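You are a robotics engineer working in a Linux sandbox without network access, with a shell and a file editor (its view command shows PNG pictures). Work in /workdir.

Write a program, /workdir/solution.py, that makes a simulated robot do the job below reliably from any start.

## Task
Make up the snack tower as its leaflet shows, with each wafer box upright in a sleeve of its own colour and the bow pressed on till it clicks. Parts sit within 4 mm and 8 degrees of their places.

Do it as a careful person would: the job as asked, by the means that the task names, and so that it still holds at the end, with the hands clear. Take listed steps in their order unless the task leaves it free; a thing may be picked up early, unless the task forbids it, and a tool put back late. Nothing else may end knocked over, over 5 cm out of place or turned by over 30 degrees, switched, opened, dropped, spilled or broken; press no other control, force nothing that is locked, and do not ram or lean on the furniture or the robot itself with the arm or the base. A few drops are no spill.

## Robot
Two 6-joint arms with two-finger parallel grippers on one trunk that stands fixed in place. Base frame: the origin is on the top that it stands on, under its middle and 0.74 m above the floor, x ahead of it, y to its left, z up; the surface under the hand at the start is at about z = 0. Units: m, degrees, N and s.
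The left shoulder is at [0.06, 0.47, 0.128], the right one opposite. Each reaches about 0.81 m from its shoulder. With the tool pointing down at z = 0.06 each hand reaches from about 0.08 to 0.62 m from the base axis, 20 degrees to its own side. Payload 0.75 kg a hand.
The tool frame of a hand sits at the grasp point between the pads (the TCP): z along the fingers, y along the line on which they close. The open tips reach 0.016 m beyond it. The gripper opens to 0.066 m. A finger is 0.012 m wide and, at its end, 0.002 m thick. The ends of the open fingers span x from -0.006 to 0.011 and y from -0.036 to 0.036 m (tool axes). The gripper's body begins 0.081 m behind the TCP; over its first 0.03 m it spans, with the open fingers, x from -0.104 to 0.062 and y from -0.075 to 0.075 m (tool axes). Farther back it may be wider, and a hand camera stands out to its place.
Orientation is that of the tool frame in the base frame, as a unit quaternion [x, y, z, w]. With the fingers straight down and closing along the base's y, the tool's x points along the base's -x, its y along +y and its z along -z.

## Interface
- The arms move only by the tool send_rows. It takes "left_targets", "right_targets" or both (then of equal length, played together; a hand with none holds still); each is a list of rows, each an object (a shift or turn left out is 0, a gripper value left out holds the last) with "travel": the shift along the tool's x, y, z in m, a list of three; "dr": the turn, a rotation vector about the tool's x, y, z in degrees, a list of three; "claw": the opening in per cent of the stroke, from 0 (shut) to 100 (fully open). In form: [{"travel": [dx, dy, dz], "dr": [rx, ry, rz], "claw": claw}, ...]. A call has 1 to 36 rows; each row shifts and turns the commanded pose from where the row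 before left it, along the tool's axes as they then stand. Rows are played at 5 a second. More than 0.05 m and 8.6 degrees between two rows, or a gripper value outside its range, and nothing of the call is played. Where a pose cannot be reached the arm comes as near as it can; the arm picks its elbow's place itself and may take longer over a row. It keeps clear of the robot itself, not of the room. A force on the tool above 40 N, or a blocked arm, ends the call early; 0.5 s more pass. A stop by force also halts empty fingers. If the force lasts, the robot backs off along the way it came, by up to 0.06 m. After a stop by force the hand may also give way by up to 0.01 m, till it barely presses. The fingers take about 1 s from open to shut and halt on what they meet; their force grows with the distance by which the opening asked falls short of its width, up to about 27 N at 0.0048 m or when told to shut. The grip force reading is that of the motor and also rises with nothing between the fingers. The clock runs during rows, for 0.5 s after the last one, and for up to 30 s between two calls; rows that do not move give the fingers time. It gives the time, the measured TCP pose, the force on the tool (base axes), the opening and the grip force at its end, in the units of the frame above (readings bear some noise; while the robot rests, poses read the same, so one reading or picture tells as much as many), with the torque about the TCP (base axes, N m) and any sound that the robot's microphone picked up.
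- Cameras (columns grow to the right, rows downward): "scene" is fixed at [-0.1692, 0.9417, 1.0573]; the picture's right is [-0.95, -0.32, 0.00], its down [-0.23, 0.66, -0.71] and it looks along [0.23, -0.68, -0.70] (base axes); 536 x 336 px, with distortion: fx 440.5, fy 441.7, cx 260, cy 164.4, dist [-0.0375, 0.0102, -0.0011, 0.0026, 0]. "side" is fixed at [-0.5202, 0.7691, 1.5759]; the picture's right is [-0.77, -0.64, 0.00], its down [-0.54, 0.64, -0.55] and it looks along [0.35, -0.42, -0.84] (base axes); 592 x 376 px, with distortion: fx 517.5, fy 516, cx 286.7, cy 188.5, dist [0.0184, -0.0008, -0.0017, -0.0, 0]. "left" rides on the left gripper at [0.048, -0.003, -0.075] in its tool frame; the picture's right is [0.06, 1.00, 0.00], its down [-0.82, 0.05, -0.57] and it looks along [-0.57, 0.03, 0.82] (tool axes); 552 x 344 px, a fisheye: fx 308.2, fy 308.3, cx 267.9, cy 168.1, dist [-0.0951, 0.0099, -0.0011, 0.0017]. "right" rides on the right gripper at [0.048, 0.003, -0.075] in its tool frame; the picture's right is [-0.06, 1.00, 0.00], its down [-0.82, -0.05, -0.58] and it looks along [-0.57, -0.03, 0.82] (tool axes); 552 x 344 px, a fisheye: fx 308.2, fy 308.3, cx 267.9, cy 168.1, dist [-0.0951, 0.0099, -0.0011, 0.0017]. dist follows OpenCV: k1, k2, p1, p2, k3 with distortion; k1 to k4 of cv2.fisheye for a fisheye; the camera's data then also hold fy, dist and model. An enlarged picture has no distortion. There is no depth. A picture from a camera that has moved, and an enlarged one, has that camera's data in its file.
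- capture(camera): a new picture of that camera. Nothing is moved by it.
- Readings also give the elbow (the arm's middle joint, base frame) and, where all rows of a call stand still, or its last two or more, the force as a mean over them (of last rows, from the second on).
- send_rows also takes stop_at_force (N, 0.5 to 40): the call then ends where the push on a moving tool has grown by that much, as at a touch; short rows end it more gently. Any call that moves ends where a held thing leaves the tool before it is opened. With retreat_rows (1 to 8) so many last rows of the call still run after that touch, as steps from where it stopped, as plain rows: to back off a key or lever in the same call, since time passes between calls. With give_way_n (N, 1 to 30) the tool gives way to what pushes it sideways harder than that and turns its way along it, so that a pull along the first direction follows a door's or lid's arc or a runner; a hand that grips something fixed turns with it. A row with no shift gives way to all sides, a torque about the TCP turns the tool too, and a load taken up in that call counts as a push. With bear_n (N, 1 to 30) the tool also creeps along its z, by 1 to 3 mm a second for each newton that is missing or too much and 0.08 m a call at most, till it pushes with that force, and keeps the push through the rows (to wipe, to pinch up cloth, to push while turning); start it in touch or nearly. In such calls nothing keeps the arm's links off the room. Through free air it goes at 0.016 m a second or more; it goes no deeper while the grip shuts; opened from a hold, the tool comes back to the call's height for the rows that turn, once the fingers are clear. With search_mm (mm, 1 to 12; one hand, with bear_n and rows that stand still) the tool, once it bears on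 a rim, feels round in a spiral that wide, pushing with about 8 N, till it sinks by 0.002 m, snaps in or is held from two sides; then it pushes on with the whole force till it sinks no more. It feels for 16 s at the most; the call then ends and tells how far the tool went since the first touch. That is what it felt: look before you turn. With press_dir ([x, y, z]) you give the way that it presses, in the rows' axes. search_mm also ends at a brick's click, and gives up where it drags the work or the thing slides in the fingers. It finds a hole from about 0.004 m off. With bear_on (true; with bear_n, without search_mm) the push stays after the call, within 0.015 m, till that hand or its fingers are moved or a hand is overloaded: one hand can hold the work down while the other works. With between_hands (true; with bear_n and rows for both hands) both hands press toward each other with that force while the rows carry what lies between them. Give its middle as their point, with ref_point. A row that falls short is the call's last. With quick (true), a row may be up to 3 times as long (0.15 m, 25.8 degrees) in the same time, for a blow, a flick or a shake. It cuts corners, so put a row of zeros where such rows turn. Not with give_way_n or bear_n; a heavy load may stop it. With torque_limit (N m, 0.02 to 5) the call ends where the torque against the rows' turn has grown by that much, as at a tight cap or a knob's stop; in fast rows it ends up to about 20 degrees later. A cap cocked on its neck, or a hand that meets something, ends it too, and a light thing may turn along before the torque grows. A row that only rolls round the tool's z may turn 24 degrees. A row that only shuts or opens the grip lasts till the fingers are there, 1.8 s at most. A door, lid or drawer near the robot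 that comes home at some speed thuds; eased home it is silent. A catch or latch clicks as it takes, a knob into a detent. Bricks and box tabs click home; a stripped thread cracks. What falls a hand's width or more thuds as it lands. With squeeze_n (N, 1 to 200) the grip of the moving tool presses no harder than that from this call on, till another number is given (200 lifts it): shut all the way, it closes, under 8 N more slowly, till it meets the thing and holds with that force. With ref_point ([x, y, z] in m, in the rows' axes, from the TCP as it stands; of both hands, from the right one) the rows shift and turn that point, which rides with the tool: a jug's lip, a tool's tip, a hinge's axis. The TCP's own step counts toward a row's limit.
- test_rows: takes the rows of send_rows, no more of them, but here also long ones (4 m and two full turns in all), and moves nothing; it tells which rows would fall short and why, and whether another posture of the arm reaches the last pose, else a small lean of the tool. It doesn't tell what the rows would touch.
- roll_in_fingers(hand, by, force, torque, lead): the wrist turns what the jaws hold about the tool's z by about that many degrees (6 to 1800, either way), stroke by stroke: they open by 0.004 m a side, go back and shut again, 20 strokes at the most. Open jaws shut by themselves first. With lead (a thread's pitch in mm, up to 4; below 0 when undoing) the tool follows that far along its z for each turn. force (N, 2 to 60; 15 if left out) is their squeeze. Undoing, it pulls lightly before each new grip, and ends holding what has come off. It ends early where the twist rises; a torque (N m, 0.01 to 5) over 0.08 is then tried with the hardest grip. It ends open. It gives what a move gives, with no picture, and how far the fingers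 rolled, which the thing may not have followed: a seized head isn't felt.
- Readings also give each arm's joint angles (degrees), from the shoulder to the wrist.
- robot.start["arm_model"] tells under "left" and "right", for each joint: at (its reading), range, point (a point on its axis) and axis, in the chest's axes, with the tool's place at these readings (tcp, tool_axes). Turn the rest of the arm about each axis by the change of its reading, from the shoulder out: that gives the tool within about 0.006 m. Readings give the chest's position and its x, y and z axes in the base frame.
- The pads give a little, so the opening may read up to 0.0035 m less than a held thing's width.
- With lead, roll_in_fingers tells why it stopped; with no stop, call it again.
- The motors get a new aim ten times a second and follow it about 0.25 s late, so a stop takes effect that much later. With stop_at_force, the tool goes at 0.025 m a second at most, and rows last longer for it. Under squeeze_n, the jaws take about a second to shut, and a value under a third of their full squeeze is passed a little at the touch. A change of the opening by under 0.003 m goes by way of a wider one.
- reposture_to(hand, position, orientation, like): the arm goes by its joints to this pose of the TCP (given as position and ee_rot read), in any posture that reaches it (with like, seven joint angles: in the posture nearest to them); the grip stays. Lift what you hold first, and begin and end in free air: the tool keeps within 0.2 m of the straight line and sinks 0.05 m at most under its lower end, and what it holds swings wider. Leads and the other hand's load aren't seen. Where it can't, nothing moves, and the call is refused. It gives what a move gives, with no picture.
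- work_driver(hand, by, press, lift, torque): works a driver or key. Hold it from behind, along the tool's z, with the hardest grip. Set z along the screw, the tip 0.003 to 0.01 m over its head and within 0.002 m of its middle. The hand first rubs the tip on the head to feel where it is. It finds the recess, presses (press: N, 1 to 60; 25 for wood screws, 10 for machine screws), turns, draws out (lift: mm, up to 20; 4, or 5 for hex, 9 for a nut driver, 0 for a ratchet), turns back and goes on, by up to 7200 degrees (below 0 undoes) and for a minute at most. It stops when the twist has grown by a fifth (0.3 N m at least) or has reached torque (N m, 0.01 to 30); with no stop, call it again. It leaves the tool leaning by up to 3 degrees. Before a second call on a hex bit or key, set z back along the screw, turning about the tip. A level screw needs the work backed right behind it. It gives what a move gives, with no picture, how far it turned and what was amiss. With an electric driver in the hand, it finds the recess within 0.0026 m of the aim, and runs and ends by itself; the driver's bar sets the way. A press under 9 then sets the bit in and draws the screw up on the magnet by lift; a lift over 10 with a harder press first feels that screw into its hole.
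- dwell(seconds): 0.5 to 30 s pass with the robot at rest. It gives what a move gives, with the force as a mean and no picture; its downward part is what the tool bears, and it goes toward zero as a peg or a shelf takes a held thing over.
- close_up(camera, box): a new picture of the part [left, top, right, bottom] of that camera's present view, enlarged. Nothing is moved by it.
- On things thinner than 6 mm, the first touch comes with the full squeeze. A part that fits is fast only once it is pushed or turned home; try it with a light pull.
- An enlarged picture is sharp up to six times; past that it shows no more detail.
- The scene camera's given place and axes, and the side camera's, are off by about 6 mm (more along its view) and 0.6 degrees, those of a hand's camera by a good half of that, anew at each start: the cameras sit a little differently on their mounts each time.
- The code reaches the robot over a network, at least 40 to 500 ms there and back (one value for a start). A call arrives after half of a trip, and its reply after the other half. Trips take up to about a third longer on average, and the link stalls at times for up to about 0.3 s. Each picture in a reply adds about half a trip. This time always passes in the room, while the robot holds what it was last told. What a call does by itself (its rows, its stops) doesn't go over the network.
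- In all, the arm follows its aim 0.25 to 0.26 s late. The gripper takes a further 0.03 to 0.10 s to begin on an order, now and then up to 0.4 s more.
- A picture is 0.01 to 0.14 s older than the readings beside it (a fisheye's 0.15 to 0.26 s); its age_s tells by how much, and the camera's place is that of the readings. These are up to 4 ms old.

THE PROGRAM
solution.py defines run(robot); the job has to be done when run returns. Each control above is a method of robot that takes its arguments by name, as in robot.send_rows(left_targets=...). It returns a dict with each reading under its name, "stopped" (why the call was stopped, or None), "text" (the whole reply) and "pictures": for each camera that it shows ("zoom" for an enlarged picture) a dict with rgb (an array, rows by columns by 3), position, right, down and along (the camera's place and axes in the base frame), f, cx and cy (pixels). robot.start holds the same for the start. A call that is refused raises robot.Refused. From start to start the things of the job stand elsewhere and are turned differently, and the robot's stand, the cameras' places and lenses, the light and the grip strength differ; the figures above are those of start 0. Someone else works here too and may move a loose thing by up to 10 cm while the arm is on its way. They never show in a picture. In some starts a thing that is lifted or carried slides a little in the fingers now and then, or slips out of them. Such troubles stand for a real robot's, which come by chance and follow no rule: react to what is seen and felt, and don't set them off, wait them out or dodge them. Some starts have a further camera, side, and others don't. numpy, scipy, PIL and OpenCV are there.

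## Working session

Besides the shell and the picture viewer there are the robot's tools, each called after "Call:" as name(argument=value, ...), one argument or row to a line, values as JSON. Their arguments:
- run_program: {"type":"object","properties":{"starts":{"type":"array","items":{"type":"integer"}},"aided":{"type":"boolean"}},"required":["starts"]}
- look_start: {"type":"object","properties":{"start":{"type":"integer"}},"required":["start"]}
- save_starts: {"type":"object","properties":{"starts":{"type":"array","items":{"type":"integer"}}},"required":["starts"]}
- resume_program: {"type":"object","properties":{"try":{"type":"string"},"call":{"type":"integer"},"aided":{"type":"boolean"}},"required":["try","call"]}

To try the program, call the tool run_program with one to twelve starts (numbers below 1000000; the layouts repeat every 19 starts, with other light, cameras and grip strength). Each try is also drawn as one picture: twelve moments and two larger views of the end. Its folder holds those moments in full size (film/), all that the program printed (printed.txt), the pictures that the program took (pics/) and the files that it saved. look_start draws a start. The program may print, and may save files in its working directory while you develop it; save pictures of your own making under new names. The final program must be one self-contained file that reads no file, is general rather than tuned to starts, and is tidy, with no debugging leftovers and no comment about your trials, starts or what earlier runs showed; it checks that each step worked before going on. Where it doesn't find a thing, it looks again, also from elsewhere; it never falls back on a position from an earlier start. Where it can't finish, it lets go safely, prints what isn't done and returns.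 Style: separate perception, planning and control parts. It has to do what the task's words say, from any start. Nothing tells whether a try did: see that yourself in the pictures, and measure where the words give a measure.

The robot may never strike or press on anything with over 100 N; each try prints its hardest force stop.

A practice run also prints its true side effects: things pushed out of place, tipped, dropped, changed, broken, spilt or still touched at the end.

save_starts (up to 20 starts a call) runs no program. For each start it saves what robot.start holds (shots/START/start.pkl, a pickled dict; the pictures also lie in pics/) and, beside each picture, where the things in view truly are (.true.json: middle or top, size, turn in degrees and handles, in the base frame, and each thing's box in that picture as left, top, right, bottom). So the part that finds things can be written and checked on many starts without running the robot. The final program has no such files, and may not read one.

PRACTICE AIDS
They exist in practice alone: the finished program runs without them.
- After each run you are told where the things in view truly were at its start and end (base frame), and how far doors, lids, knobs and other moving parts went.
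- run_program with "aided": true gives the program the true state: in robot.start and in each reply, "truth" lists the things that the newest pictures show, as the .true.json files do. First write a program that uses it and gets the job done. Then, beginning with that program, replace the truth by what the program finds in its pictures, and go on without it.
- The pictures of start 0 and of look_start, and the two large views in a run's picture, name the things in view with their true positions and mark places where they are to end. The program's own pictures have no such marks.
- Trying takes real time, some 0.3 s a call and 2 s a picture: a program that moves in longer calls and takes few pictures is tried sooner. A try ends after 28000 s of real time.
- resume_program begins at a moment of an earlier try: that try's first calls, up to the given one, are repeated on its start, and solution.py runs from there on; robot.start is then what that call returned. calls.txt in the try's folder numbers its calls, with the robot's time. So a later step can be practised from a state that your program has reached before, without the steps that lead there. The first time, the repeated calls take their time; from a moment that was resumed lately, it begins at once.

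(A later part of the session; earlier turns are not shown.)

View /workdir/v/m.png

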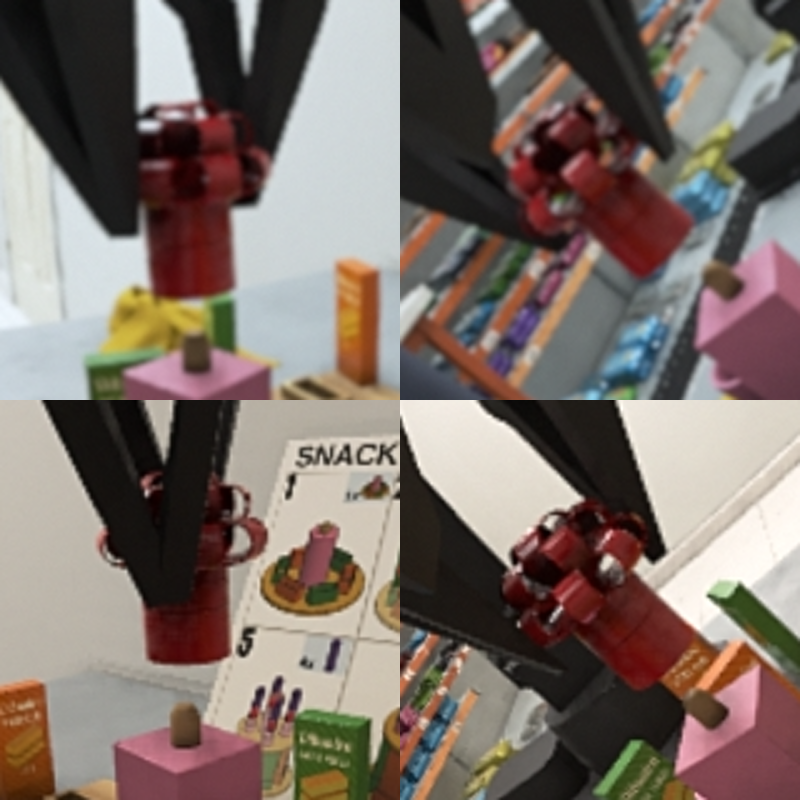

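```bash
cd /workdir && ls && wc -l src/* && cat build.sh
```

```text
__pycache__
build.sh
cal.pkl
calib_tower.py
cols.py
data.py
dev.py
devlib.py
dump.py
eng.py
errm.py
exp
fingerfit.py
found.pkl
pics
runs
shots
sight.pkl
solution.py
src
start0
t1.py
t_b.py
t_cal.py
t_cal2.py
t_cal3.py
t_col.py
t_ctl.py
t_dims.py
t_find.py
t_plan.py
t_tier.py
tower_fits.pkl
v
vis.py
  123 src/a_geometry.py
  179 src/b_kit.py
   94 src/c_robot.py
  268 src/d_vision.py
  108 src/e_calibration.py
  211 src/f_finding.py
  340 src/g_planning.py
  118 src/h_arm.py
  162 src/i_world.py
  358 src/j_job.py
 1961 total
#!/bin/bash
# usage: build.sh [STEPS] [RESUME]  -> solution.py (dev harness)
cd /workdir; cat src/[a-y]_*.py exp/main.py > solution.py; echo "STEPS=${1:-0}; RESUME=${2:-None}" >> solution.py; python3 -m py_compile solution.py && wc -l solution.py
```

```bash
cd /workdir && cat src/a_geometry.py src/b_kit.py src/c_robot.py
```

```text
import copy
import itertools
from dataclasses import dataclass, replace
from functools import cached_property

import cv2
import numpy as np
from scipy import ndimage
from scipy.optimize import least_squares
from scipy.sparse.csgraph import dijkstra
from scipy.spatial.distance import cdist
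from scipy.spatial.transform import Rotation

# ======================================================================
# Geometry helpers
# ======================================================================

DEG = np.pi / 180
UP = np.array([0.0, 0.0, 1.0])


def rot_x(a):
    c, s = np.cos(a), np.sin(a)
    return np.array([[1, 0, 0], [0, c, -s], [0, s, c]])


def rot_y(a):
    c, s = np.cos(a), np.sin(a)
    return np.array([[c, 0, s], [0, 1, 0], [-s, 0, c]])


def rot_z(a):
    c, s = np.cos(a), np.sin(a)
    return np.array([[c, -s, 0], [s, c, 0], [0, 0, 1]])


def rot_exp(vector):
    return cv2.Rodrigues(np.array(vector, float))[0]


def rot_log(R):
    return Rotation.from_matrix(R).as_rotvec()


def pose(p=(0, 0, 0), R=None):
    T = np.eye(4)
    T[:3, 3] = p
    if R is not None:
        T[:3, :3] = R
    return T


def inverse(T):
    return pose(-T[:3, :3].T @ T[:3, 3], T[:3, :3].T)


def apply(T, points):
    return np.asarray(points) @ T[:3, :3].T + T[:3, 3]


def nudged(T, step):
    """T shifted by step[:3] and turned about its own origin by step[3:], in the outer axes."""
    return pose(T[:3, 3] + step[:3], rot_exp(step[3:]) @ T[:3, :3])


def shifted(T, shift):
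    return pose(T[:3, 3] + shift, T[:3, :3])


def levelled(T):
    return pose(T[:3, 3], rot_z(heading(T[:, 0])))


def step_between(A, B):
    return np.r_[B[:3, 3] - A[:3, 3], rot_log(B[:3, :3] @ A[:3, :3].T)]


def unit(v):
    v = np.asarray(v, float)
    return v / (np.linalg.norm(v, axis=-1, keepdims=True) + 1e-12)


def norm(v):
    return float(np.linalg.norm(v))


def heading(v):
    return float(np.arctan2(v[1], v[0]))


def wrapped(angle, period=2 * np.pi):
    return (angle + period / 2) % period - period / 2


def grid(*axes):
    return np.stack(np.meshgrid(*axes, indexing="ij"), -1).reshape(-1, len(axes))


def spread_over(half, spacing):
    """Middles of equal cells that cover -half to half."""
    count = max(2, round(2 * half / spacing))
    return half * ((2 * np.arange(count) + 1) / count - 1)


def joined(pieces):
    return [np.concatenate(column) for column in zip(*pieces)]


def densified(polygon, count):
    return np.concatenate([np.linspace(a, b, count, endpoint=False) for a, b in zip(polygon, np.roll(polygon, -1, 0))])


def segment(a, b):
    """Sample points along a straight line, with its direction at each."""
    a, b = np.array(a, float), np.array(b, float)
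    count = int(np.clip(norm(b - a) / 0.004, 1, 16))
    return a + np.outer((np.arange(count) + 0.5) / count, b - a), np.tile(unit(b - a), (count, 1))


def circle(radius, height):
    """Sample points along a level circle, with its direction at each."""
    a = np.linspace(0, 2 * np.pi, int(np.clip(radius / 0.0007, 12, 72)), endpoint=False)
    return np.c_[radius * np.cos(a), radius * np.sin(a), 0 * a + height], np.c_[-np.sin(a), np.cos(a), 0 * a]


# ======================================================================
# Models: the parts of the kit
# ======================================================================

GREEN, ORANGE, PURPLE, RED, PINK, GOLD, WOOD, BLACK, GREY, ANY = range(10)


@dataclass
class Solid:
    """A block or a cylinder of one colour; with a wall it is an open sleeve or ring."""

    colour: int
    frame: np.ndarray
    half: np.ndarray
    round: bool = False
    wall: float = 0.0

    def moved(self, T):
        return replace(self, frame=T @ self.frame)

    @property
    def corners(self):
        """Points round the lower and then round the upper face."""
        a = np.arange(16) * np.pi / 8
        ring = np.c_[np.cos(a), np.sin(a)] if self.round else [(1, 1), (-1, 1), (-1, -1), (1, -1)]
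        return apply(self.frame, [(x, y, z) for z in (-1, 1) for x, y in ring] * self.half)

    def hit(self, eye, rays):
        """How far each ray runs before it meets the solid (inf where it misses)."""
        origin, rays = apply(inverse(self.frame), eye), rays @ self.frame[:3, :3] + 1e-12
        middle, spread = -origin[2] / rays[:, 2], self.half[2] / np.abs(rays[:, 2])
        enter, leave = self._crossing(origin, rays, self.half)
        enter, leave = np.maximum(enter, middle - spread), np.minimum(leave, middle + spread)
        if self.wall:
            hole_enter, hole_leave = self._crossing(origin, rays, self.half - self.wall)
            enter = np.where((hole_enter < enter) & (enter < hole_leave), hole_leave, enter)
        return np.where((0 < enter) & (enter < leave), enter, np.inf)

    def _crossing(self, origin, rays, half):
        if self.round:
            a, b = (rays[:, :2] ** 2).sum(1), rays[:, :2] @ origin[:2]
            square = b * b - a * (origin[:2] @ origin[:2] - half[0] ** 2)
            root = np.sign(square) * np.sqrt(np.abs(square))
            return (-b - root) / a, (-b + root) / a
        middle, spread = -origin[:2] / rays[:, :2], half[:2] / np.abs(rays[:, :2])
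        return (middle - spread).max(1), (middle + spread).min(1)

    def distance(self, points):
        """Signed distance of points from the solid, its hole taken as filled."""
        local = np.abs(apply(inverse(self.frame), points))
        if self.round:
            local = np.stack([np.hypot(local[..., 0], local[..., 1]), 0 * local[..., 1], local[..., 2]], -1)
        excess = local - self.half * [1, 1e3 if self.round else 1, 1]
        return np.linalg.norm(np.maximum(excess, 0), axis=-1) + np.minimum(excess.max(-1), 0)

    def edges(self, eye):
        """Points along the edges and the outline as seen from the eye, with the edges' directions."""
        x, y, z = self.half
        levels = [(0, z), (0, -z)] + ([(self.wall, z)] if self.wall else [])
        if self.round:
            origin = apply(inverse(self.frame), eye)
            turn = np.arccos(min(0.9, x / (np.hypot(*origin[:2]) + 1e-9)))
            uprights = [(x * np.cos(a), x * np.sin(a)) for a in heading(origin) + np.array([-turn, turn])]
            pieces = [circle(x - inset, level) for inset, level in levels]
        else:
            signs = np.array([(1, 1), (-1, 1), (-1, -1), (1, -1), (1, 1)])
            uprights = signs[:4] * (x, y)
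            pieces = [segment([*a * (x - inset, y - inset), level], [*b * (x - inset, y - inset), level])
                      for inset, level in levels for a, b in zip(signs, signs[1:])]
        pieces += [segment([*at, -z], [*at, z]) for at in uprights]
        points, directions = joined(pieces)
        return apply(self.frame, points), directions @ self.frame[:3, :3].T

    def patches(self):
        """Points spread over the outer faces, each with its outward normal scaled by its area."""
        spacing = min(0.025, np.sqrt(np.prod(np.sort(self.half)[1:])) / 2.6)
        ticks = [spread_over(h, spacing) for h in self.half]
        pieces = []
        for axis, sign in itertools.product([2] if self.round else range(3), (-1, 1)):
            face = grid(*[[sign * self.half[i]] if i == axis else ticks[i] for i in range(3)])
            area = 4 * self.half.prod() / self.half[axis] / len(face)
            if self.round:
                face = face[np.hypot(face[:, 0], face[:, 1]) < self.half[0]]
            if axis < 2 or not self.wall:
                pieces.append((face, np.tile(sign * area * np.eye(3)[axis], (len(face), 1))))
        if self.round:
            angle, height = grid(np.arange(12) * 30 * DEG, ticks[2]).T
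            outward = np.c_[np.cos(angle), np.sin(angle), 0 * angle]
            area = 4 * np.pi * self.half[0] * self.half[2] / len(angle)
            pieces.append((outward * self.half[0] + np.outer(height, UP), outward * area))
        points, normals = joined(pieces)
        return apply(self.frame, points), normals @ self.frame[:3, :3].T


def block(colour, size, bottom, top, at=(0, 0), yaw=0.0, wall=0.0):
    half = np.array([*size, top - bottom]) / 2
    return Solid(colour, pose([*at, (bottom + top) / 2], rot_z(yaw)), half, False, wall)


def cylinder(colour, diameter, bottom, top, at=(0, 0), wall=0.0):
    return replace(block(colour, (diameter, diameter), bottom, top, at, wall=wall), round=True)


def cast(solids, eye, rays):
    """Distance and colour of what each ray meets first."""
    distances = np.array([solid.hit(eye, rays) for solid in solids])
    colours = np.array([solid.colour for solid in solids])[distances.argmin(0)]
    nearest = distances.min(0)
    return nearest, np.where(np.isfinite(nearest), colours, ANY)


class Shape:
    """A rigid body made of solids.

    marks are the solids whose colour gives it away, rests the orientations in which it can lie on the table,
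    and period the turn about its own z after which it looks the same (0 for a round thing).
    """

    def __init__(self, name, solids, marks=None, rests=(), period=2 * np.pi):
        self.name, self.solids, self.period = name, solids, period
        self.rests, self.colour = [np.eye(3), *rests], solids[0].colour
        self.corners = np.concatenate([solid.corners for solid in solids])
        self.bottom, self.top = self.corners[:, 2].min(), self.corners[:, 2].max()
        patches = [(*s.patches(), s.colour) for s in marks or solids]
        self.points, self.normals, self.colours = joined([(p, n, np.full(len(p), c)) for p, n, c in patches])

    def at(self, T):
        return [solid.moved(T) for solid in self.solids]

    def moved(self, T):
        """The same body, described in other axes."""
        other = copy.copy(self)
        other.solids, other.corners = self.at(T), apply(T, self.corners)
        other.points, other.normals = apply(T, self.points), self.normals @ T[:3, :3].T
        return other

    def resting(self, R, xy, ground):
        """The pose with the orientation R whose lowest point touches the ground."""
        return pose([*xy, ground - (self.corners @ R[2]).min()], R)


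def around(radius, angle):
    return radius * np.cos(angle), radius * np.sin(angle)


BOARD_TOP = 0.009
DISC, SLEEVE_TOP, POST_TOP = 0.008, 0.0337, 0.1103
SLEEVES = [block((ORANGE, GREEN)[k % 2], (0.0235, 0.0518), DISC, SLEEVE_TOP, around(0.0644, a), a, 0.0027)
           for k, a in enumerate((30 + 60 * np.arange(6)) * DEG)]
POST = cylinder(PINK, 0.054, DISC, POST_TOP)
BASE = Shape("tower base", [cylinder(GOLD, 0.196, 0, DISC), POST, *SLEEVES], [POST, *SLEEVES])
PEG = Shape("peg", [block(WOOD, (0.0196, 0.0196), POST_TOP, 0.121), block(WOOD, (0.013, 0.013), 0.121, 0.127)])

TRAY, RING_TOP, KNOB_TOP, PIN_TOP = 0.006, 0.026, 0.063, 0.073
RINGS = [cylinder(PINK, 0.0299, TRAY, RING_TOP, around(0.047, a), 0.0023) for a in (45 + 90 * np.arange(4)) * DEG]
KNOB = block(PINK, (0.0278, 0.0278), TRAY, KNOB_TOP)
TIER = Shape("upper tier", [KNOB, *RINGS, cylinder(GOLD, 0.156, 0, TRAY), cylinder(WOOD, 0.007, KNOB_TOP, PIN_TOP)],
             [KNOB, *RINGS], period=90 * DEG)

GREEN_BOX, ORANGE_BOX = (Shape(f"{name} box", [block(colour, (0.016, 0.044), -0.0475, 0.0475)], None,
                               [rot_y(90 * DEG), rot_x(90 * DEG)], np.pi)
                         for name, colour in (("green", GREEN), ("orange", ORANGE)))
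TUBE = Shape("tube", [cylinder(PURPLE, 0.022, -0.038, 0.038)], None, [rot_y(90 * DEG)], 0)
BOW = Shape("bow", [cylinder(RED, 0.038, 0.024, 0.038), cylinder(RED, 0.026, 0.038, 0.046), cylinder(RED, 0.019, 0, 0.024)],
            None, [rot_y(70 * DEG)], 0)

PLANK = block(WOOD, (0.3, 0.64), 0, BOARD_TOP)
HOLDERS = ([block(WOOD, (0.029, 0.057), BOARD_TOP, 0.021, at, wall=0.005) for at in grid([-0.089, 0, 0.089], [0.19, 0.275])]
           + [cylinder(WOOD, 0.035, BOARD_TOP, 0.021, (-0.109 + 0.032 * (k % 2), -0.152 - 0.047 * k), 0.005)
              for k in range(4)])
BOARD = Shape("board", [PLANK, *HOLDERS], [PLANK])

CARD = pose(R=rot_y(-62 * DEG))
DRAWINGS = [solid.moved(CARD) for solid in (cylinder(GOLD, 0.104, 0, 0.0005, (0.068, -0.124)),
                                            block(ORANGE, (0.04, 0.03), 0, 0.0005, (0.046, 0.044)),
                                            block(GREEN, (0.04, 0.02), 0, 0.0005, (0.045, 0.011)))]
LEAFLET = Shape("leaflet", [block(ANY, (0.3, 0.42), -0.17, 0, (0.15, 0)).moved(CARD), DRAWINGS[0]], DRAWINGS)


# ======================================================================
# Models: the robot
# ======================================================================

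SIDES = {"left": 1, "right": -1}
UPPER_ARM, FOREARM, HAND = np.hypot(0.3, 0.06), 0.3, 0.2
ELBOW_BEND = np.arctan2(0.06, 0.3)
LOWEST = np.radians([-165, -98, 30, -165, 14, -165])
HIGHEST = np.radians([165, 66, 170, 165, 120, 165])
STROKE = 0.066

# Outline of one finger as its hand's camera sees it, from the inner base round the tip (y from the pad).
FINGER_OUTLINE = np.array([[-22.65, 6.15, -45], [-0.6, 0.1, 16], [9.7, 0.15, 16], [17.35, 19.95, -25],
                           [25, 30, -42], [22, 34, -62], [-20, 34, -66], [-24, 6, -62]]) / 1000


def shoulder(side):
    return np.array([0.06, 0.47 * SIDES[side], 0.128])


def arm_points(side, q):
    """Elbow, wrist and tool orientation at the joint angles q."""
    turned = rot_z(q[0])
    forearm = turned @ rot_y(q[1] + q[2])
    elbow = shoulder(side) + turned @ rot_y(q[1] + ELBOW_BEND)[:, 2] * UPPER_ARM
    return elbow, elbow + forearm[:, 2] * FOREARM, forearm @ rot_z(q[3]) @ rot_y(q[4]) @ rot_z(q[5])


def tool_pose(side, q):
    _, wrist, R = arm_points(side, q)
    return pose(wrist + R[:, 2] * HAND, R)


def joints_for(side, T):
    """Joint angles for a tool pose, elbow up; a pose out of reach gives the stretched arm."""
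    wrist = T[:3, 3] - T[:3, 2] * HAND - shoulder(side)
    bend = np.arccos(np.clip((wrist @ wrist - UPPER_ARM ** 2 - FOREARM ** 2) / (2 * UPPER_ARM * FOREARM), -1, 1))
    lean = (np.arctan2(np.hypot(*wrist[:2]), wrist[2])
            - np.arctan2(FOREARM * np.sin(bend), UPPER_ARM + FOREARM * np.cos(bend)))
    M = (rot_z(heading(wrist)) @ rot_y(lean + bend)).T @ T[:3, :3]
    return np.array([heading(wrist), lean - ELBOW_BEND, bend + ELBOW_BEND, np.arctan2(M[1, 2], M[0, 2]),
                     np.arccos(np.clip(M[2, 2], -1, 1)), np.arctan2(M[2, 1], -M[2, 0])])


def within_limits(q):
    return bool(np.all((LOWEST < q) & (q < HIGHEST)))


def pointing_down(yaw=0.0, tilt=0.0):
    """Fingers down and the camera looking along yaw; a negative tilt swings the fingertips that way."""
    return rot_z(yaw) @ np.diag([-1.0, 1.0, -1.0]) @ rot_y(tilt)


def finger_outlines(opening):
    return [(FINGER_OUTLINE + [0, opening / 2, 0]) * [1, sign, 1] for sign in (1, -1)]


def finger_points(opening):
    """Points on the outside of both fingers."""
    z = np.array([16, 10, 3, -5, -14, -24, -35, -45, -60])
    far, near = np.maximum(-0.6 - 0.361 * (16 - z), -24), 9.7 + 0.186 * (16 - z)
    thickness = np.interp(-z, [-16, 3, 25, 45], [2, 12, 20, 30])
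    one = np.concatenate([np.c_[far + u * (near - far), v * thickness, z] for u, v in grid([0, 0.5, 1], [0, 1])]) / 1000
    return np.concatenate([(one + [0, opening / 2, 0]) * [1, sign, 1] for sign in (1, -1)])


def spanning(x, y, z):
    """A black block from its extents in millimetres."""
    low, high = np.array([x, y, z]).T / 1000
    return Solid(BLACK, pose((low + high) / 2), (high - low) / 2)


def lattice(solid, spacing):
    """Points all over the surface of a block."""
    points = grid(*[np.linspace(-1, 1, int(2 * half / spacing) + 2) for half in solid.half])
    return apply(solid.frame, points[np.abs(points).max(1) == 1] * solid.half)


HAND_BLOCKS = [spanning((-20, 18), (-75, 75), (-88, -64)), spanning((-39, 62), (-23, 23), (-92, -69)),
               spanning((-113, -39), (-23, 23), (-134, -92)), spanning((-39, 25), (-35, 35), (-230, -90))]
HAND_POINTS = np.concatenate([lattice(solid, 0.028) for solid in HAND_BLOCKS])
ROBOT_STAND = [cylinder(BLACK, 0.09, 0, 0.06), cylinder(BLACK, 0.05, 0, 0.8)] + [
    cylinder(BLACK, diameter, 0, height, shoulder(side)[:2])
    for side in SIDES for diameter, height in ((0.2, 0.015), (0.12, 0.16))]


def arm_solids(side, q, opening):
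    """The hand, the fingers and the forearm as obstacles."""
    fingers = [spanning((-12, 16), sorted([sign * 500 * opening, sign * (500 * opening + 16)]), (-64, 16)) for sign in (1, -1)]
    elbow, wrist, _ = arm_points(side, q)
    forearm = cylinder(BLACK, 0.08, 0, FOREARM).moved(pose(elbow, rot_z(q[0]) @ rot_y(q[1] + q[2])))
    return [solid.moved(tool_pose(side, q)) for solid in HAND_BLOCKS + fingers] + [forearm]
```

```bash
cd /workdir && cat src/d_vision.py src/e_calibration.py
```

```text
# ======================================================================
# Perception: pictures, colours and fitting shapes to them
# ======================================================================

# Hue (degrees), saturation and greatest brightness of each colour, once the table top is balanced to grey.
COLOUR_RANGES = [
    (GREEN, (64, 150), (0.16, 2), 2),
    (GREEN, (49, 70), (0.30, 2), 0.36),
    (ORANGE, (10, 28), (0.58, 2), 2),
    (ORANGE, (10, 24), (0.25, 2), 2),
    (PURPLE, (250, 334), (0.14, 2), 2),
    (RED, (352, 368), (0.52, 2), 2),
    (PINK, (334, 357), (0.24, 0.58), 2),
    (GOLD, (30, 66), (0.57, 2), 2),
    (GOLD, (43, 66), (0.20, 2), 2),
    (WOOD, (26, 41), (0.27, 0.55), 2),
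    (GREY, (-180, 540), (-1, 0.12), 2),
]


def band(value, low, high, softness):
    return np.clip(np.minimum(value - low, high - value) / softness + 0.5, 0, 1)


def colour_shares(rgb):
    """For each pixel, how well it matches each colour (0 to 1)."""
    hue, saturation, value = cv2.split(cv2.cvtColor(rgb, cv2.COLOR_RGB2HSV))
    shares = np.zeros((*hue.shape, ANY + 1), np.float32)
    lit = band(value * saturation, 0.035, 2, 0.03)
    for colour, (low, high), saturations, brightest in COLOUR_RANGES:
        middle = (low + high) / 2
        match = band(wrapped(hue - middle, 360) + middle, low, high, 4) * band(saturation, *saturations, 0.1)
        match *= band(value, 0.25, 2, 0.1) if colour == GREY else lit * band(value, -1, brightest, 0.08)
        shares[..., colour] = np.maximum(shares[..., colour], match)
    shares[..., BLACK] = band(value, -1, 0.33, 0.15) * band(value * saturation, -1, 0.07, 0.04)
    return shares


def white_balance(pictures):
    """Channel gains that turn the colourless parts of the pictures grey."""
    pixels = np.concatenate([p["rgb"][::4, ::4].reshape(-1, 3) for p in pictures]).astype(np.float32)
    pixels = pixels[(pixels.max(1) > 90) & (pixels.max(1) < 235)]
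    gains = np.ones(3, np.float32)
    for limit in (0.3, 0.2, 0.15):
        balanced = pixels * gains
        grey = pixels[np.ptp(balanced, axis=1) < limit * balanced.max(1)]
        gains = 1 / np.median(grey / grey.mean(1, keepdims=True), axis=0)
    return gains


def small_holes(mask):
    """The holes in a mask that are smaller than the blob around them, as print on a coloured face is."""
    filled = ndimage.binary_fill_holes(mask)
    labels, count = ndimage.label(filled)
    solid = ndimage.mean(mask, labels, np.arange(count + 1)) > 0.5
    return filled & solid[labels]


def camera_pose(picture):
    u, _, vt = np.linalg.svd(np.array([picture["right"], picture["down"], picture["along"]]).T)
    return pose(picture["position"], u @ vt)


class View:
    """A hand camera's picture with its pose; what the fingers cover counts as not seen."""

    def __init__(self, picture, gains, tool, mount, opening):
        self.picture, self.f = picture, picture["f"]
        self.tool, self.pose = tool, tool @ mount
        raw = picture["rgb"]
        rgb = cv2.GaussianBlur(np.clip(raw * gains / 255, 0, 1).astype(np.float32), (0, 0), 0.6)
        self.lab = cv2.cvtColor(rgb, cv2.COLOR_RGB2Lab)
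        self.shares = np.float16(colour_shares(rgb))
        self.glare = ndimage.binary_opening(raw.min(2) > 205, iterations=2)
        covered = np.uint8(ndimage.binary_opening(raw.max(2) < 4, iterations=3))
        for outline in finger_outlines(opening) if opening is not None else []:
            cv2.fillPoly(covered, [np.int32(self.project(apply(tool, densified(outline, 8))).round())], 1)
        self.seen = cv2.dilate(covered, np.ones((7, 7), np.uint8)) == 0
        self.seen[[0, 1, -2, -1]] = self.seen[:, [0, 1, -2, -1]] = False

    @cached_property
    def evidence(self):
        """For each pixel and colour: 1 where it shows, -1 where the ground shows, near 0 where that is hidden."""
        shares = np.float32(self.shares)
        for colour in (GREEN, ORANGE, PURPLE, RED):
            closed = cv2.morphologyEx(shares[..., colour], cv2.MORPH_CLOSE, np.ones((5, 5), np.uint8))
            shares[..., colour] = np.maximum(closed, small_holes(closed > 0.5))
        screen = np.maximum(shares[..., [GREEN, ORANGE, PURPLE, RED, PINK, BLACK]].max(2) * 0.6, self.glare * 0.8)
        evidence = shares - (1 - shares) * (1 - screen[..., None])
        return np.float16(cv2.GaussianBlur(evidence, (0, 0), 1.2) * self.seen[..., None])

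    def moved(self, T):
        other = copy.copy(self)
        other.tool, other.pose = T @ self.tool, T @ self.pose
        return other

    def explain(self, solids):
        """Takes the colours of known solids out of the evidence."""
        for solid in solids:
            mask = np.zeros(self.seen.shape, np.uint8)
            cv2.fillConvexPoly(mask, cv2.convexHull(np.int32(self.project(solid.corners).clip(-999, 999).round())), 1)
            self.evidence[cv2.dilate(mask, np.ones((5, 5), np.uint8)) > 0, solid.colour] = 0

    def shows(self, points):
        return self.seen[self.index(self.project(points))]

    @property
    def eye(self):
        return self.pose[:3, 3]

    def project(self, points):
        return self.pixels(apply(inverse(self.pose), points))

    def pixels(self, local):
        """Pixel coordinates of points given in the camera's own axes."""
        p = self.picture
        x, y, z = local[..., 0], local[..., 1], local[..., 2]
        if p.get("model") == "fisheye":
            radius = np.sqrt(x * x + y * y) + 1e-9
            angle = np.arctan2(radius, z)
            square, (k1, k2, k3, k4) = np.minimum(angle * angle, 2), p["dist"]
            scale = angle * (1 + square * (k1 + square * (k2 + square * (k3 + square * k4)))) / radius
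        else:
            scale = 1 / np.maximum(z, 1e-3)
        return np.stack([p["f"] * scale * x + p["cx"], p.get("fy", p["f"]) * scale * y + p["cy"]], -1)

    def index(self, pixels):
        """Rows and columns of the nearest pixels; points outside land on the unseen border."""
        height, width = self.seen.shape
        return (np.clip(pixels[..., 1] + 0.5, 0, height - 1).astype(np.intp),
                np.clip(pixels[..., 0] + 0.5, 0, width - 1).astype(np.intp))


@dataclass
class Fit:
    pose: np.ndarray
    quality: float
    samples: int
    information: np.ndarray


def shape_edges(shape, others=()):
    """A source of edges for fit_edges: those of a shape that show past itself and other solids."""
    def edges(view, T):
        solids = shape.at(T)
        points, directions = joined([solid.edges(view.eye) for solid in solids])
        distance, rays = np.linalg.norm(points - view.eye, axis=1), unit(points - view.eye)
        aside = unit(np.cross(rays, directions)) * 1.5 / view.f
        depth, colours = cast(solids + list(others), view.eye, np.concatenate([rays, rays - aside, rays + aside]))
        shows = depth[:len(rays)] > distance - 0.0006
        return points[shows], directions[shows], colours.reshape(3, -1)[1:].T[shows]
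    return edges


def finger_edges(opening):
    """A source of edges for fit_edges: the straight sides and the tips of both fingers."""
    def edges(view, T):
        pieces = []
        for outline, colours in zip(finger_outlines(opening), ([ANY, BLACK], [BLACK, ANY])):
            points, directions = joined([segment(a, b) for a, b in zip(outline[:3], outline[1:4])])
            pieces.append((apply(T, points), directions @ T[:3, :3].T, np.tile(colours, (len(points), 1))))
        return joined(pieces)
    return edges


def trace_edges(view, points, directions, colours, origin, span):
    """Searches across each model edge for picture edges with the right colours on both sides.

    Gives their offsets (pixels), their strengths, and how a pose step about origin shifts the model edge.
    """
    distance = np.linalg.norm(points - view.eye, axis=1, keepdims=True)
    across = unit(np.cross(points - view.eye, directions))
    at = view.project(points)
    step = view.project(points + across * distance / view.f) - at
    ticks = np.arange(-span - 2, span + 2.1, 0.5)
    path = (at[:, None] + ticks[:, None] * step[:, None]).astype(np.float32)
    rows, columns = view.index(path)
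    profile = cv2.remap(view.lab, path[..., 0], path[..., 1], cv2.INTER_LINEAR)
    slope = np.linalg.norm(profile[:, 2:] - profile[:, :-2], axis=2)
    before, peak, after = slope[:, 2:-4], slope[:, 3:-3], slope[:, 4:-2]
    offsets = ticks[4:-4] + 0.25 * np.clip((before - after) / np.minimum(before - 2 * peak + after, -1e-6), -1, 1)
    strength = (peak >= before) * (peak > after) * peak ** 2 / (peak ** 2 + 2.5 ** 2)
    for side, window in enumerate((np.s_[:, :-8], np.s_[:, 8:])):
        own, other = colours[:, side, None], colours[:, 1 - side, None]
        pixel = rows[window], columns[window]
        foreign = 1 - 0.85 * view.shares[(*pixel, other)]
        strength *= view.seen[pixel] * np.where((own == ANY) | (own == GOLD), foreign,
                                                0.25 + 0.75 * view.shares[(*pixel, own)])
    shows = view.seen[view.index(at)]
    jacobian = np.c_[across, np.cross(points - origin, across)] * view.f / distance
    return offsets[shows], strength[shows], jacobian[shows], (colours[:, 0] != colours[:, 1])[shows]


def fit_edges(edges, T, views, spread, spans=(8, 4, 2), prior=None):
    """Refines a pose till the model's edges lie on the pictures' edges.

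    spread is the doubt about the prior pose (T if none is given): three shifts and three turns.
    """
    prior, stiffness = T if prior is None else prior, np.diag(1 / np.square(spread))
    for span in spans:
        sources = [(view, *edges(view, T)) for view in views]
        traces = [trace_edges(*source, T[:3, 3], span) for source in sources if len(source[1])]
        if not sum(len(trace[0]) for trace in traces):
            return Fit(T, 0.0, 0, stiffness)
        offsets, strength, jacobian, telling = joined(traces)
        step, away = np.zeros(6), step_between(prior, T)
        for width in np.geomspace(span / 2, max(0.6, span / 6), 7):
            misses = offsets - (jacobian @ step)[:, None]
            votes = strength * np.exp(-0.5 * (misses / width) ** 2)
            total = votes.sum(1) + 0.08
            information = jacobian.T @ (jacobian * (votes.sum(1) / total)[:, None]) / max(1.0, width) ** 2
            pull = jacobian.T @ ((votes * misses).sum(1) / total) / max(1.0, width) ** 2
            step += np.linalg.solve(information + stiffness, pull - stiffness @ (away + step))
        T = nudged(T, step)
    support = (strength * np.exp(-0.5 * (offsets - (jacobian @ step)[:, None]) ** 2)).max(1)
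    return Fit(T, float(support[telling].sum() / (telling.sum() + 1)), int(telling.sum()), information + stiffness)


def doubt(shift, turn, height=None, tilt=None):
    """A spread for fit_edges from metres and degrees; height and tilt may be known better than the rest."""
    tilt = turn if tilt is None else tilt
    return np.array([shift, shift, shift if height is None else height, tilt * DEG, tilt * DEG, turn * DEG])


def coverage(shape, poses, views):
    """For each pose: the evidence for the shape's colours over its outline, and the area that tells anything."""
    gain, area = np.zeros(len(poses)), np.zeros(len(poses))
    points, normals = np.float32(shape.points), np.float32(shape.normals)
    for view in views:
        M = np.float32(inverse(view.pose) @ poses)
        local = points @ M[:, :3, :3].transpose(0, 2, 1) + M[:, None, :3, 3]
        eye = -np.einsum("nij,ni->nj", M[:, :3, :3], M[:, :3, 3])
        facing = np.maximum(eye @ normals.T - (points * normals).sum(1), 0) / np.linalg.norm(eye, axis=1)[:, None]
        evidence = facing * view.evidence[(*view.index(view.pixels(local)), shape.colours)]
        gain, area = gain + evidence.sum(1), area + np.abs(evidence).sum(1)
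    return gain, area


def nudged_many(T, steps):
    poses = np.tile(T, (len(steps), 1, 1))
    poses[:, :3, 3] += steps[:, :3]
    poses[:, :3, :3] = Rotation.from_rotvec(steps[:, 3:]).as_matrix() @ T[:3, :3]
    return poses


def climb(shape, T, views, spread, rounds=6, count=60):
    """Improves a pose by random search on its coverage; gives the pose and that coverage."""
    random = np.random.default_rng(0)
    for scale in np.geomspace(1, 0.2, rounds):
        steps = random.normal(size=(count, 6)) * spread * scale
        steps[0] = 0
        order = np.argsort(-coverage(shape, nudged_many(T, steps), views)[0])
        poses = nudged_many(T, np.array([steps[order[0]], steps[order[:count // 10]].mean(0)]))
        gains = coverage(shape, poses, views)[0]
        T = poses[gains.argmax()]
    return T, gains.max()


def level_poses(xs, ys, z, yaws):
    steps = grid(xs, ys, [z], [0], [0], yaws)
    return nudged_many(np.eye(4), steps)


def best_of(shape, poses, views):
    gains = np.concatenate([coverage(shape, part, views)[0] for part in np.array_split(poses, len(poses) // 400 + 1)])
    return poses[gains.argmax()]


# ======================================================================
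# Perception: where the hands and their cameras truly are
# ======================================================================

OFFSET_DOUBT = np.radians([1.5, 1.0, 1.0, 3.5, 2.0, 2.5])
SHIFT_DOUBT = 0.005
VIEW_DOUBT = doubt(0.0012, 0.45)


class Trouble(Exception):
    """A step did not work; the message says what was seen or felt."""


@dataclass
class Shot:
    """A picture with the joint angles that were read and the opening of the fingers."""

    picture: dict
    joints: np.ndarray
    opening: float


class HandEye:
    """Turns an arm's readings and pictures into true poses and views."""

    def __init__(self, side, mount):
        self.side, self.mount = side, mount
        self.offsets, self.gains = np.zeros(6), np.ones(3)

    def view(self, shot):
        tool = tool_pose(self.side, shot.joints + self.offsets)
        return View(shot.picture, self.gains, tool, self.mount, shot.opening)

    def learn_mount(self, shots):
        """Finds the camera's place on the hand from where the open fingers show."""
        self.gains = white_balance([shot.picture for shot in shots])
        views = [View(shot.picture, self.gains, np.eye(4), self.mount, None) for shot in shots[::2]]
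        fit = fit_edges(finger_edges(shots[0].opening), np.eye(4), views, doubt(0.004, 0.25), (40, 28, 18, 10, 5, 2))
        if fit.quality < 0.35:
            raise Trouble(f"the {self.side} camera does not show its fingers")
        self.mount = inverse(fit.pose) @ self.mount


def search_base(view):
    """The tower base's rough pose from one view, with nothing known about it."""
    post = Shape("post", [POST])
    T = best_of(post, level_poses(np.arange(0.08, 0.5, 0.01), np.arange(-0.2, 0.2, 0.01), BOARD_TOP, [0]), [view])
    near = np.array([-0.008, 0, 0.008])
    return best_of(BASE, level_poses(T[0, 3] + near, T[1, 3] + near, BOARD_TOP, np.arange(0, 120, 8) * DEG), [view])


def sight_base(view, guess, shift):
    """Fits the tower base in a view whose own pose may be off by some degrees."""
    rough, _ = climb(BASE, guess, [view], doubt(shift, 3, 0.002, 1), rounds=8)
    return fit_edges(shape_edges(BASE), rough, [view], doubt(0.02, 4), (10, 7, 5, 3, 2))


def solve_offsets(hands, sightings, base):
    """Sets the joint offsets with which all sightings show the base at one place; gives that place."""
    def unpack(x):
        return dict(zip(hands, x[4:].reshape(-1, 6))), pose(x[:3], rot_z(x[3]))

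    def errors(x):
        offsets, T = unpack(x)
        parts = [weight @ step_between(T, tool_pose(side, joints + offsets[side]) @ in_tool)
                 for side, joints, in_tool, weight in sightings]
        for side, offset in offsets.items():
            usual = joints_for(side, pose([0.28, 0.2 * SIDES[side], 0.1], pointing_down()))
            shift = (tool_pose(side, usual + offset) - tool_pose(side, usual))[:3, 3]
            parts += [offset / OFFSET_DOUBT, shift / SHIFT_DOUBT]
        return np.concatenate([*parts, [(x[2] - BOARD_TOP) / 0.0005]])

    first = np.concatenate([base[:3, 3], [heading(base[:, 0])], *(hand.offsets for hand in hands.values())])
    offsets, base = unpack(least_squares(errors, first, loss="soft_l1", f_scale=2, x_scale=0.01).x)
    for side, hand in hands.items():
        hand.offsets = offsets[side]
    return base


def calibrate(hands, shots):
    """Learns both arms' errors from their shots of the tower base; gives the base's pose."""
    sightings, base = [], None
    for side, hand in hands.items():
        hand.learn_mount(shots[side])
        waiting = list(shots[side])
        for shot in shots[side] * 2:
            if not any(shot is other for other in waiting):
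                continue
            view, own = hand.view(shot), sum(entry[0] == side for entry in sightings)
            if own:
                fit = sight_base(view, base, 0.015 / own)
            else:
                guess = search_base(view)
                if base is not None:
                    turn = heading(base[:, 0]) + wrapped(heading(guess[:, 0]) - heading(base[:, 0]), 120 * DEG)
                    guess = pose(guess[:3, 3], rot_z(turn))
                fit = sight_base(view, guess, 0.004)
            if fit.quality > 0.42 and fit.samples > 300:
                covariance = 4 * np.linalg.inv(fit.information) + np.diag(VIEW_DOUBT ** 2)
                weight = np.linalg.inv(np.linalg.cholesky(covariance))
                sightings.append((side, shot.joints, inverse(view.tool) @ fit.pose, weight))
                base = solve_offsets(hands, sightings, fit.pose if base is None else base)
                waiting = [other for other in waiting if other is not shot]
        if len(shots[side]) - len(waiting) < 2:
            raise Trouble(f"the {side} camera does not find the tower base")
    return base
```

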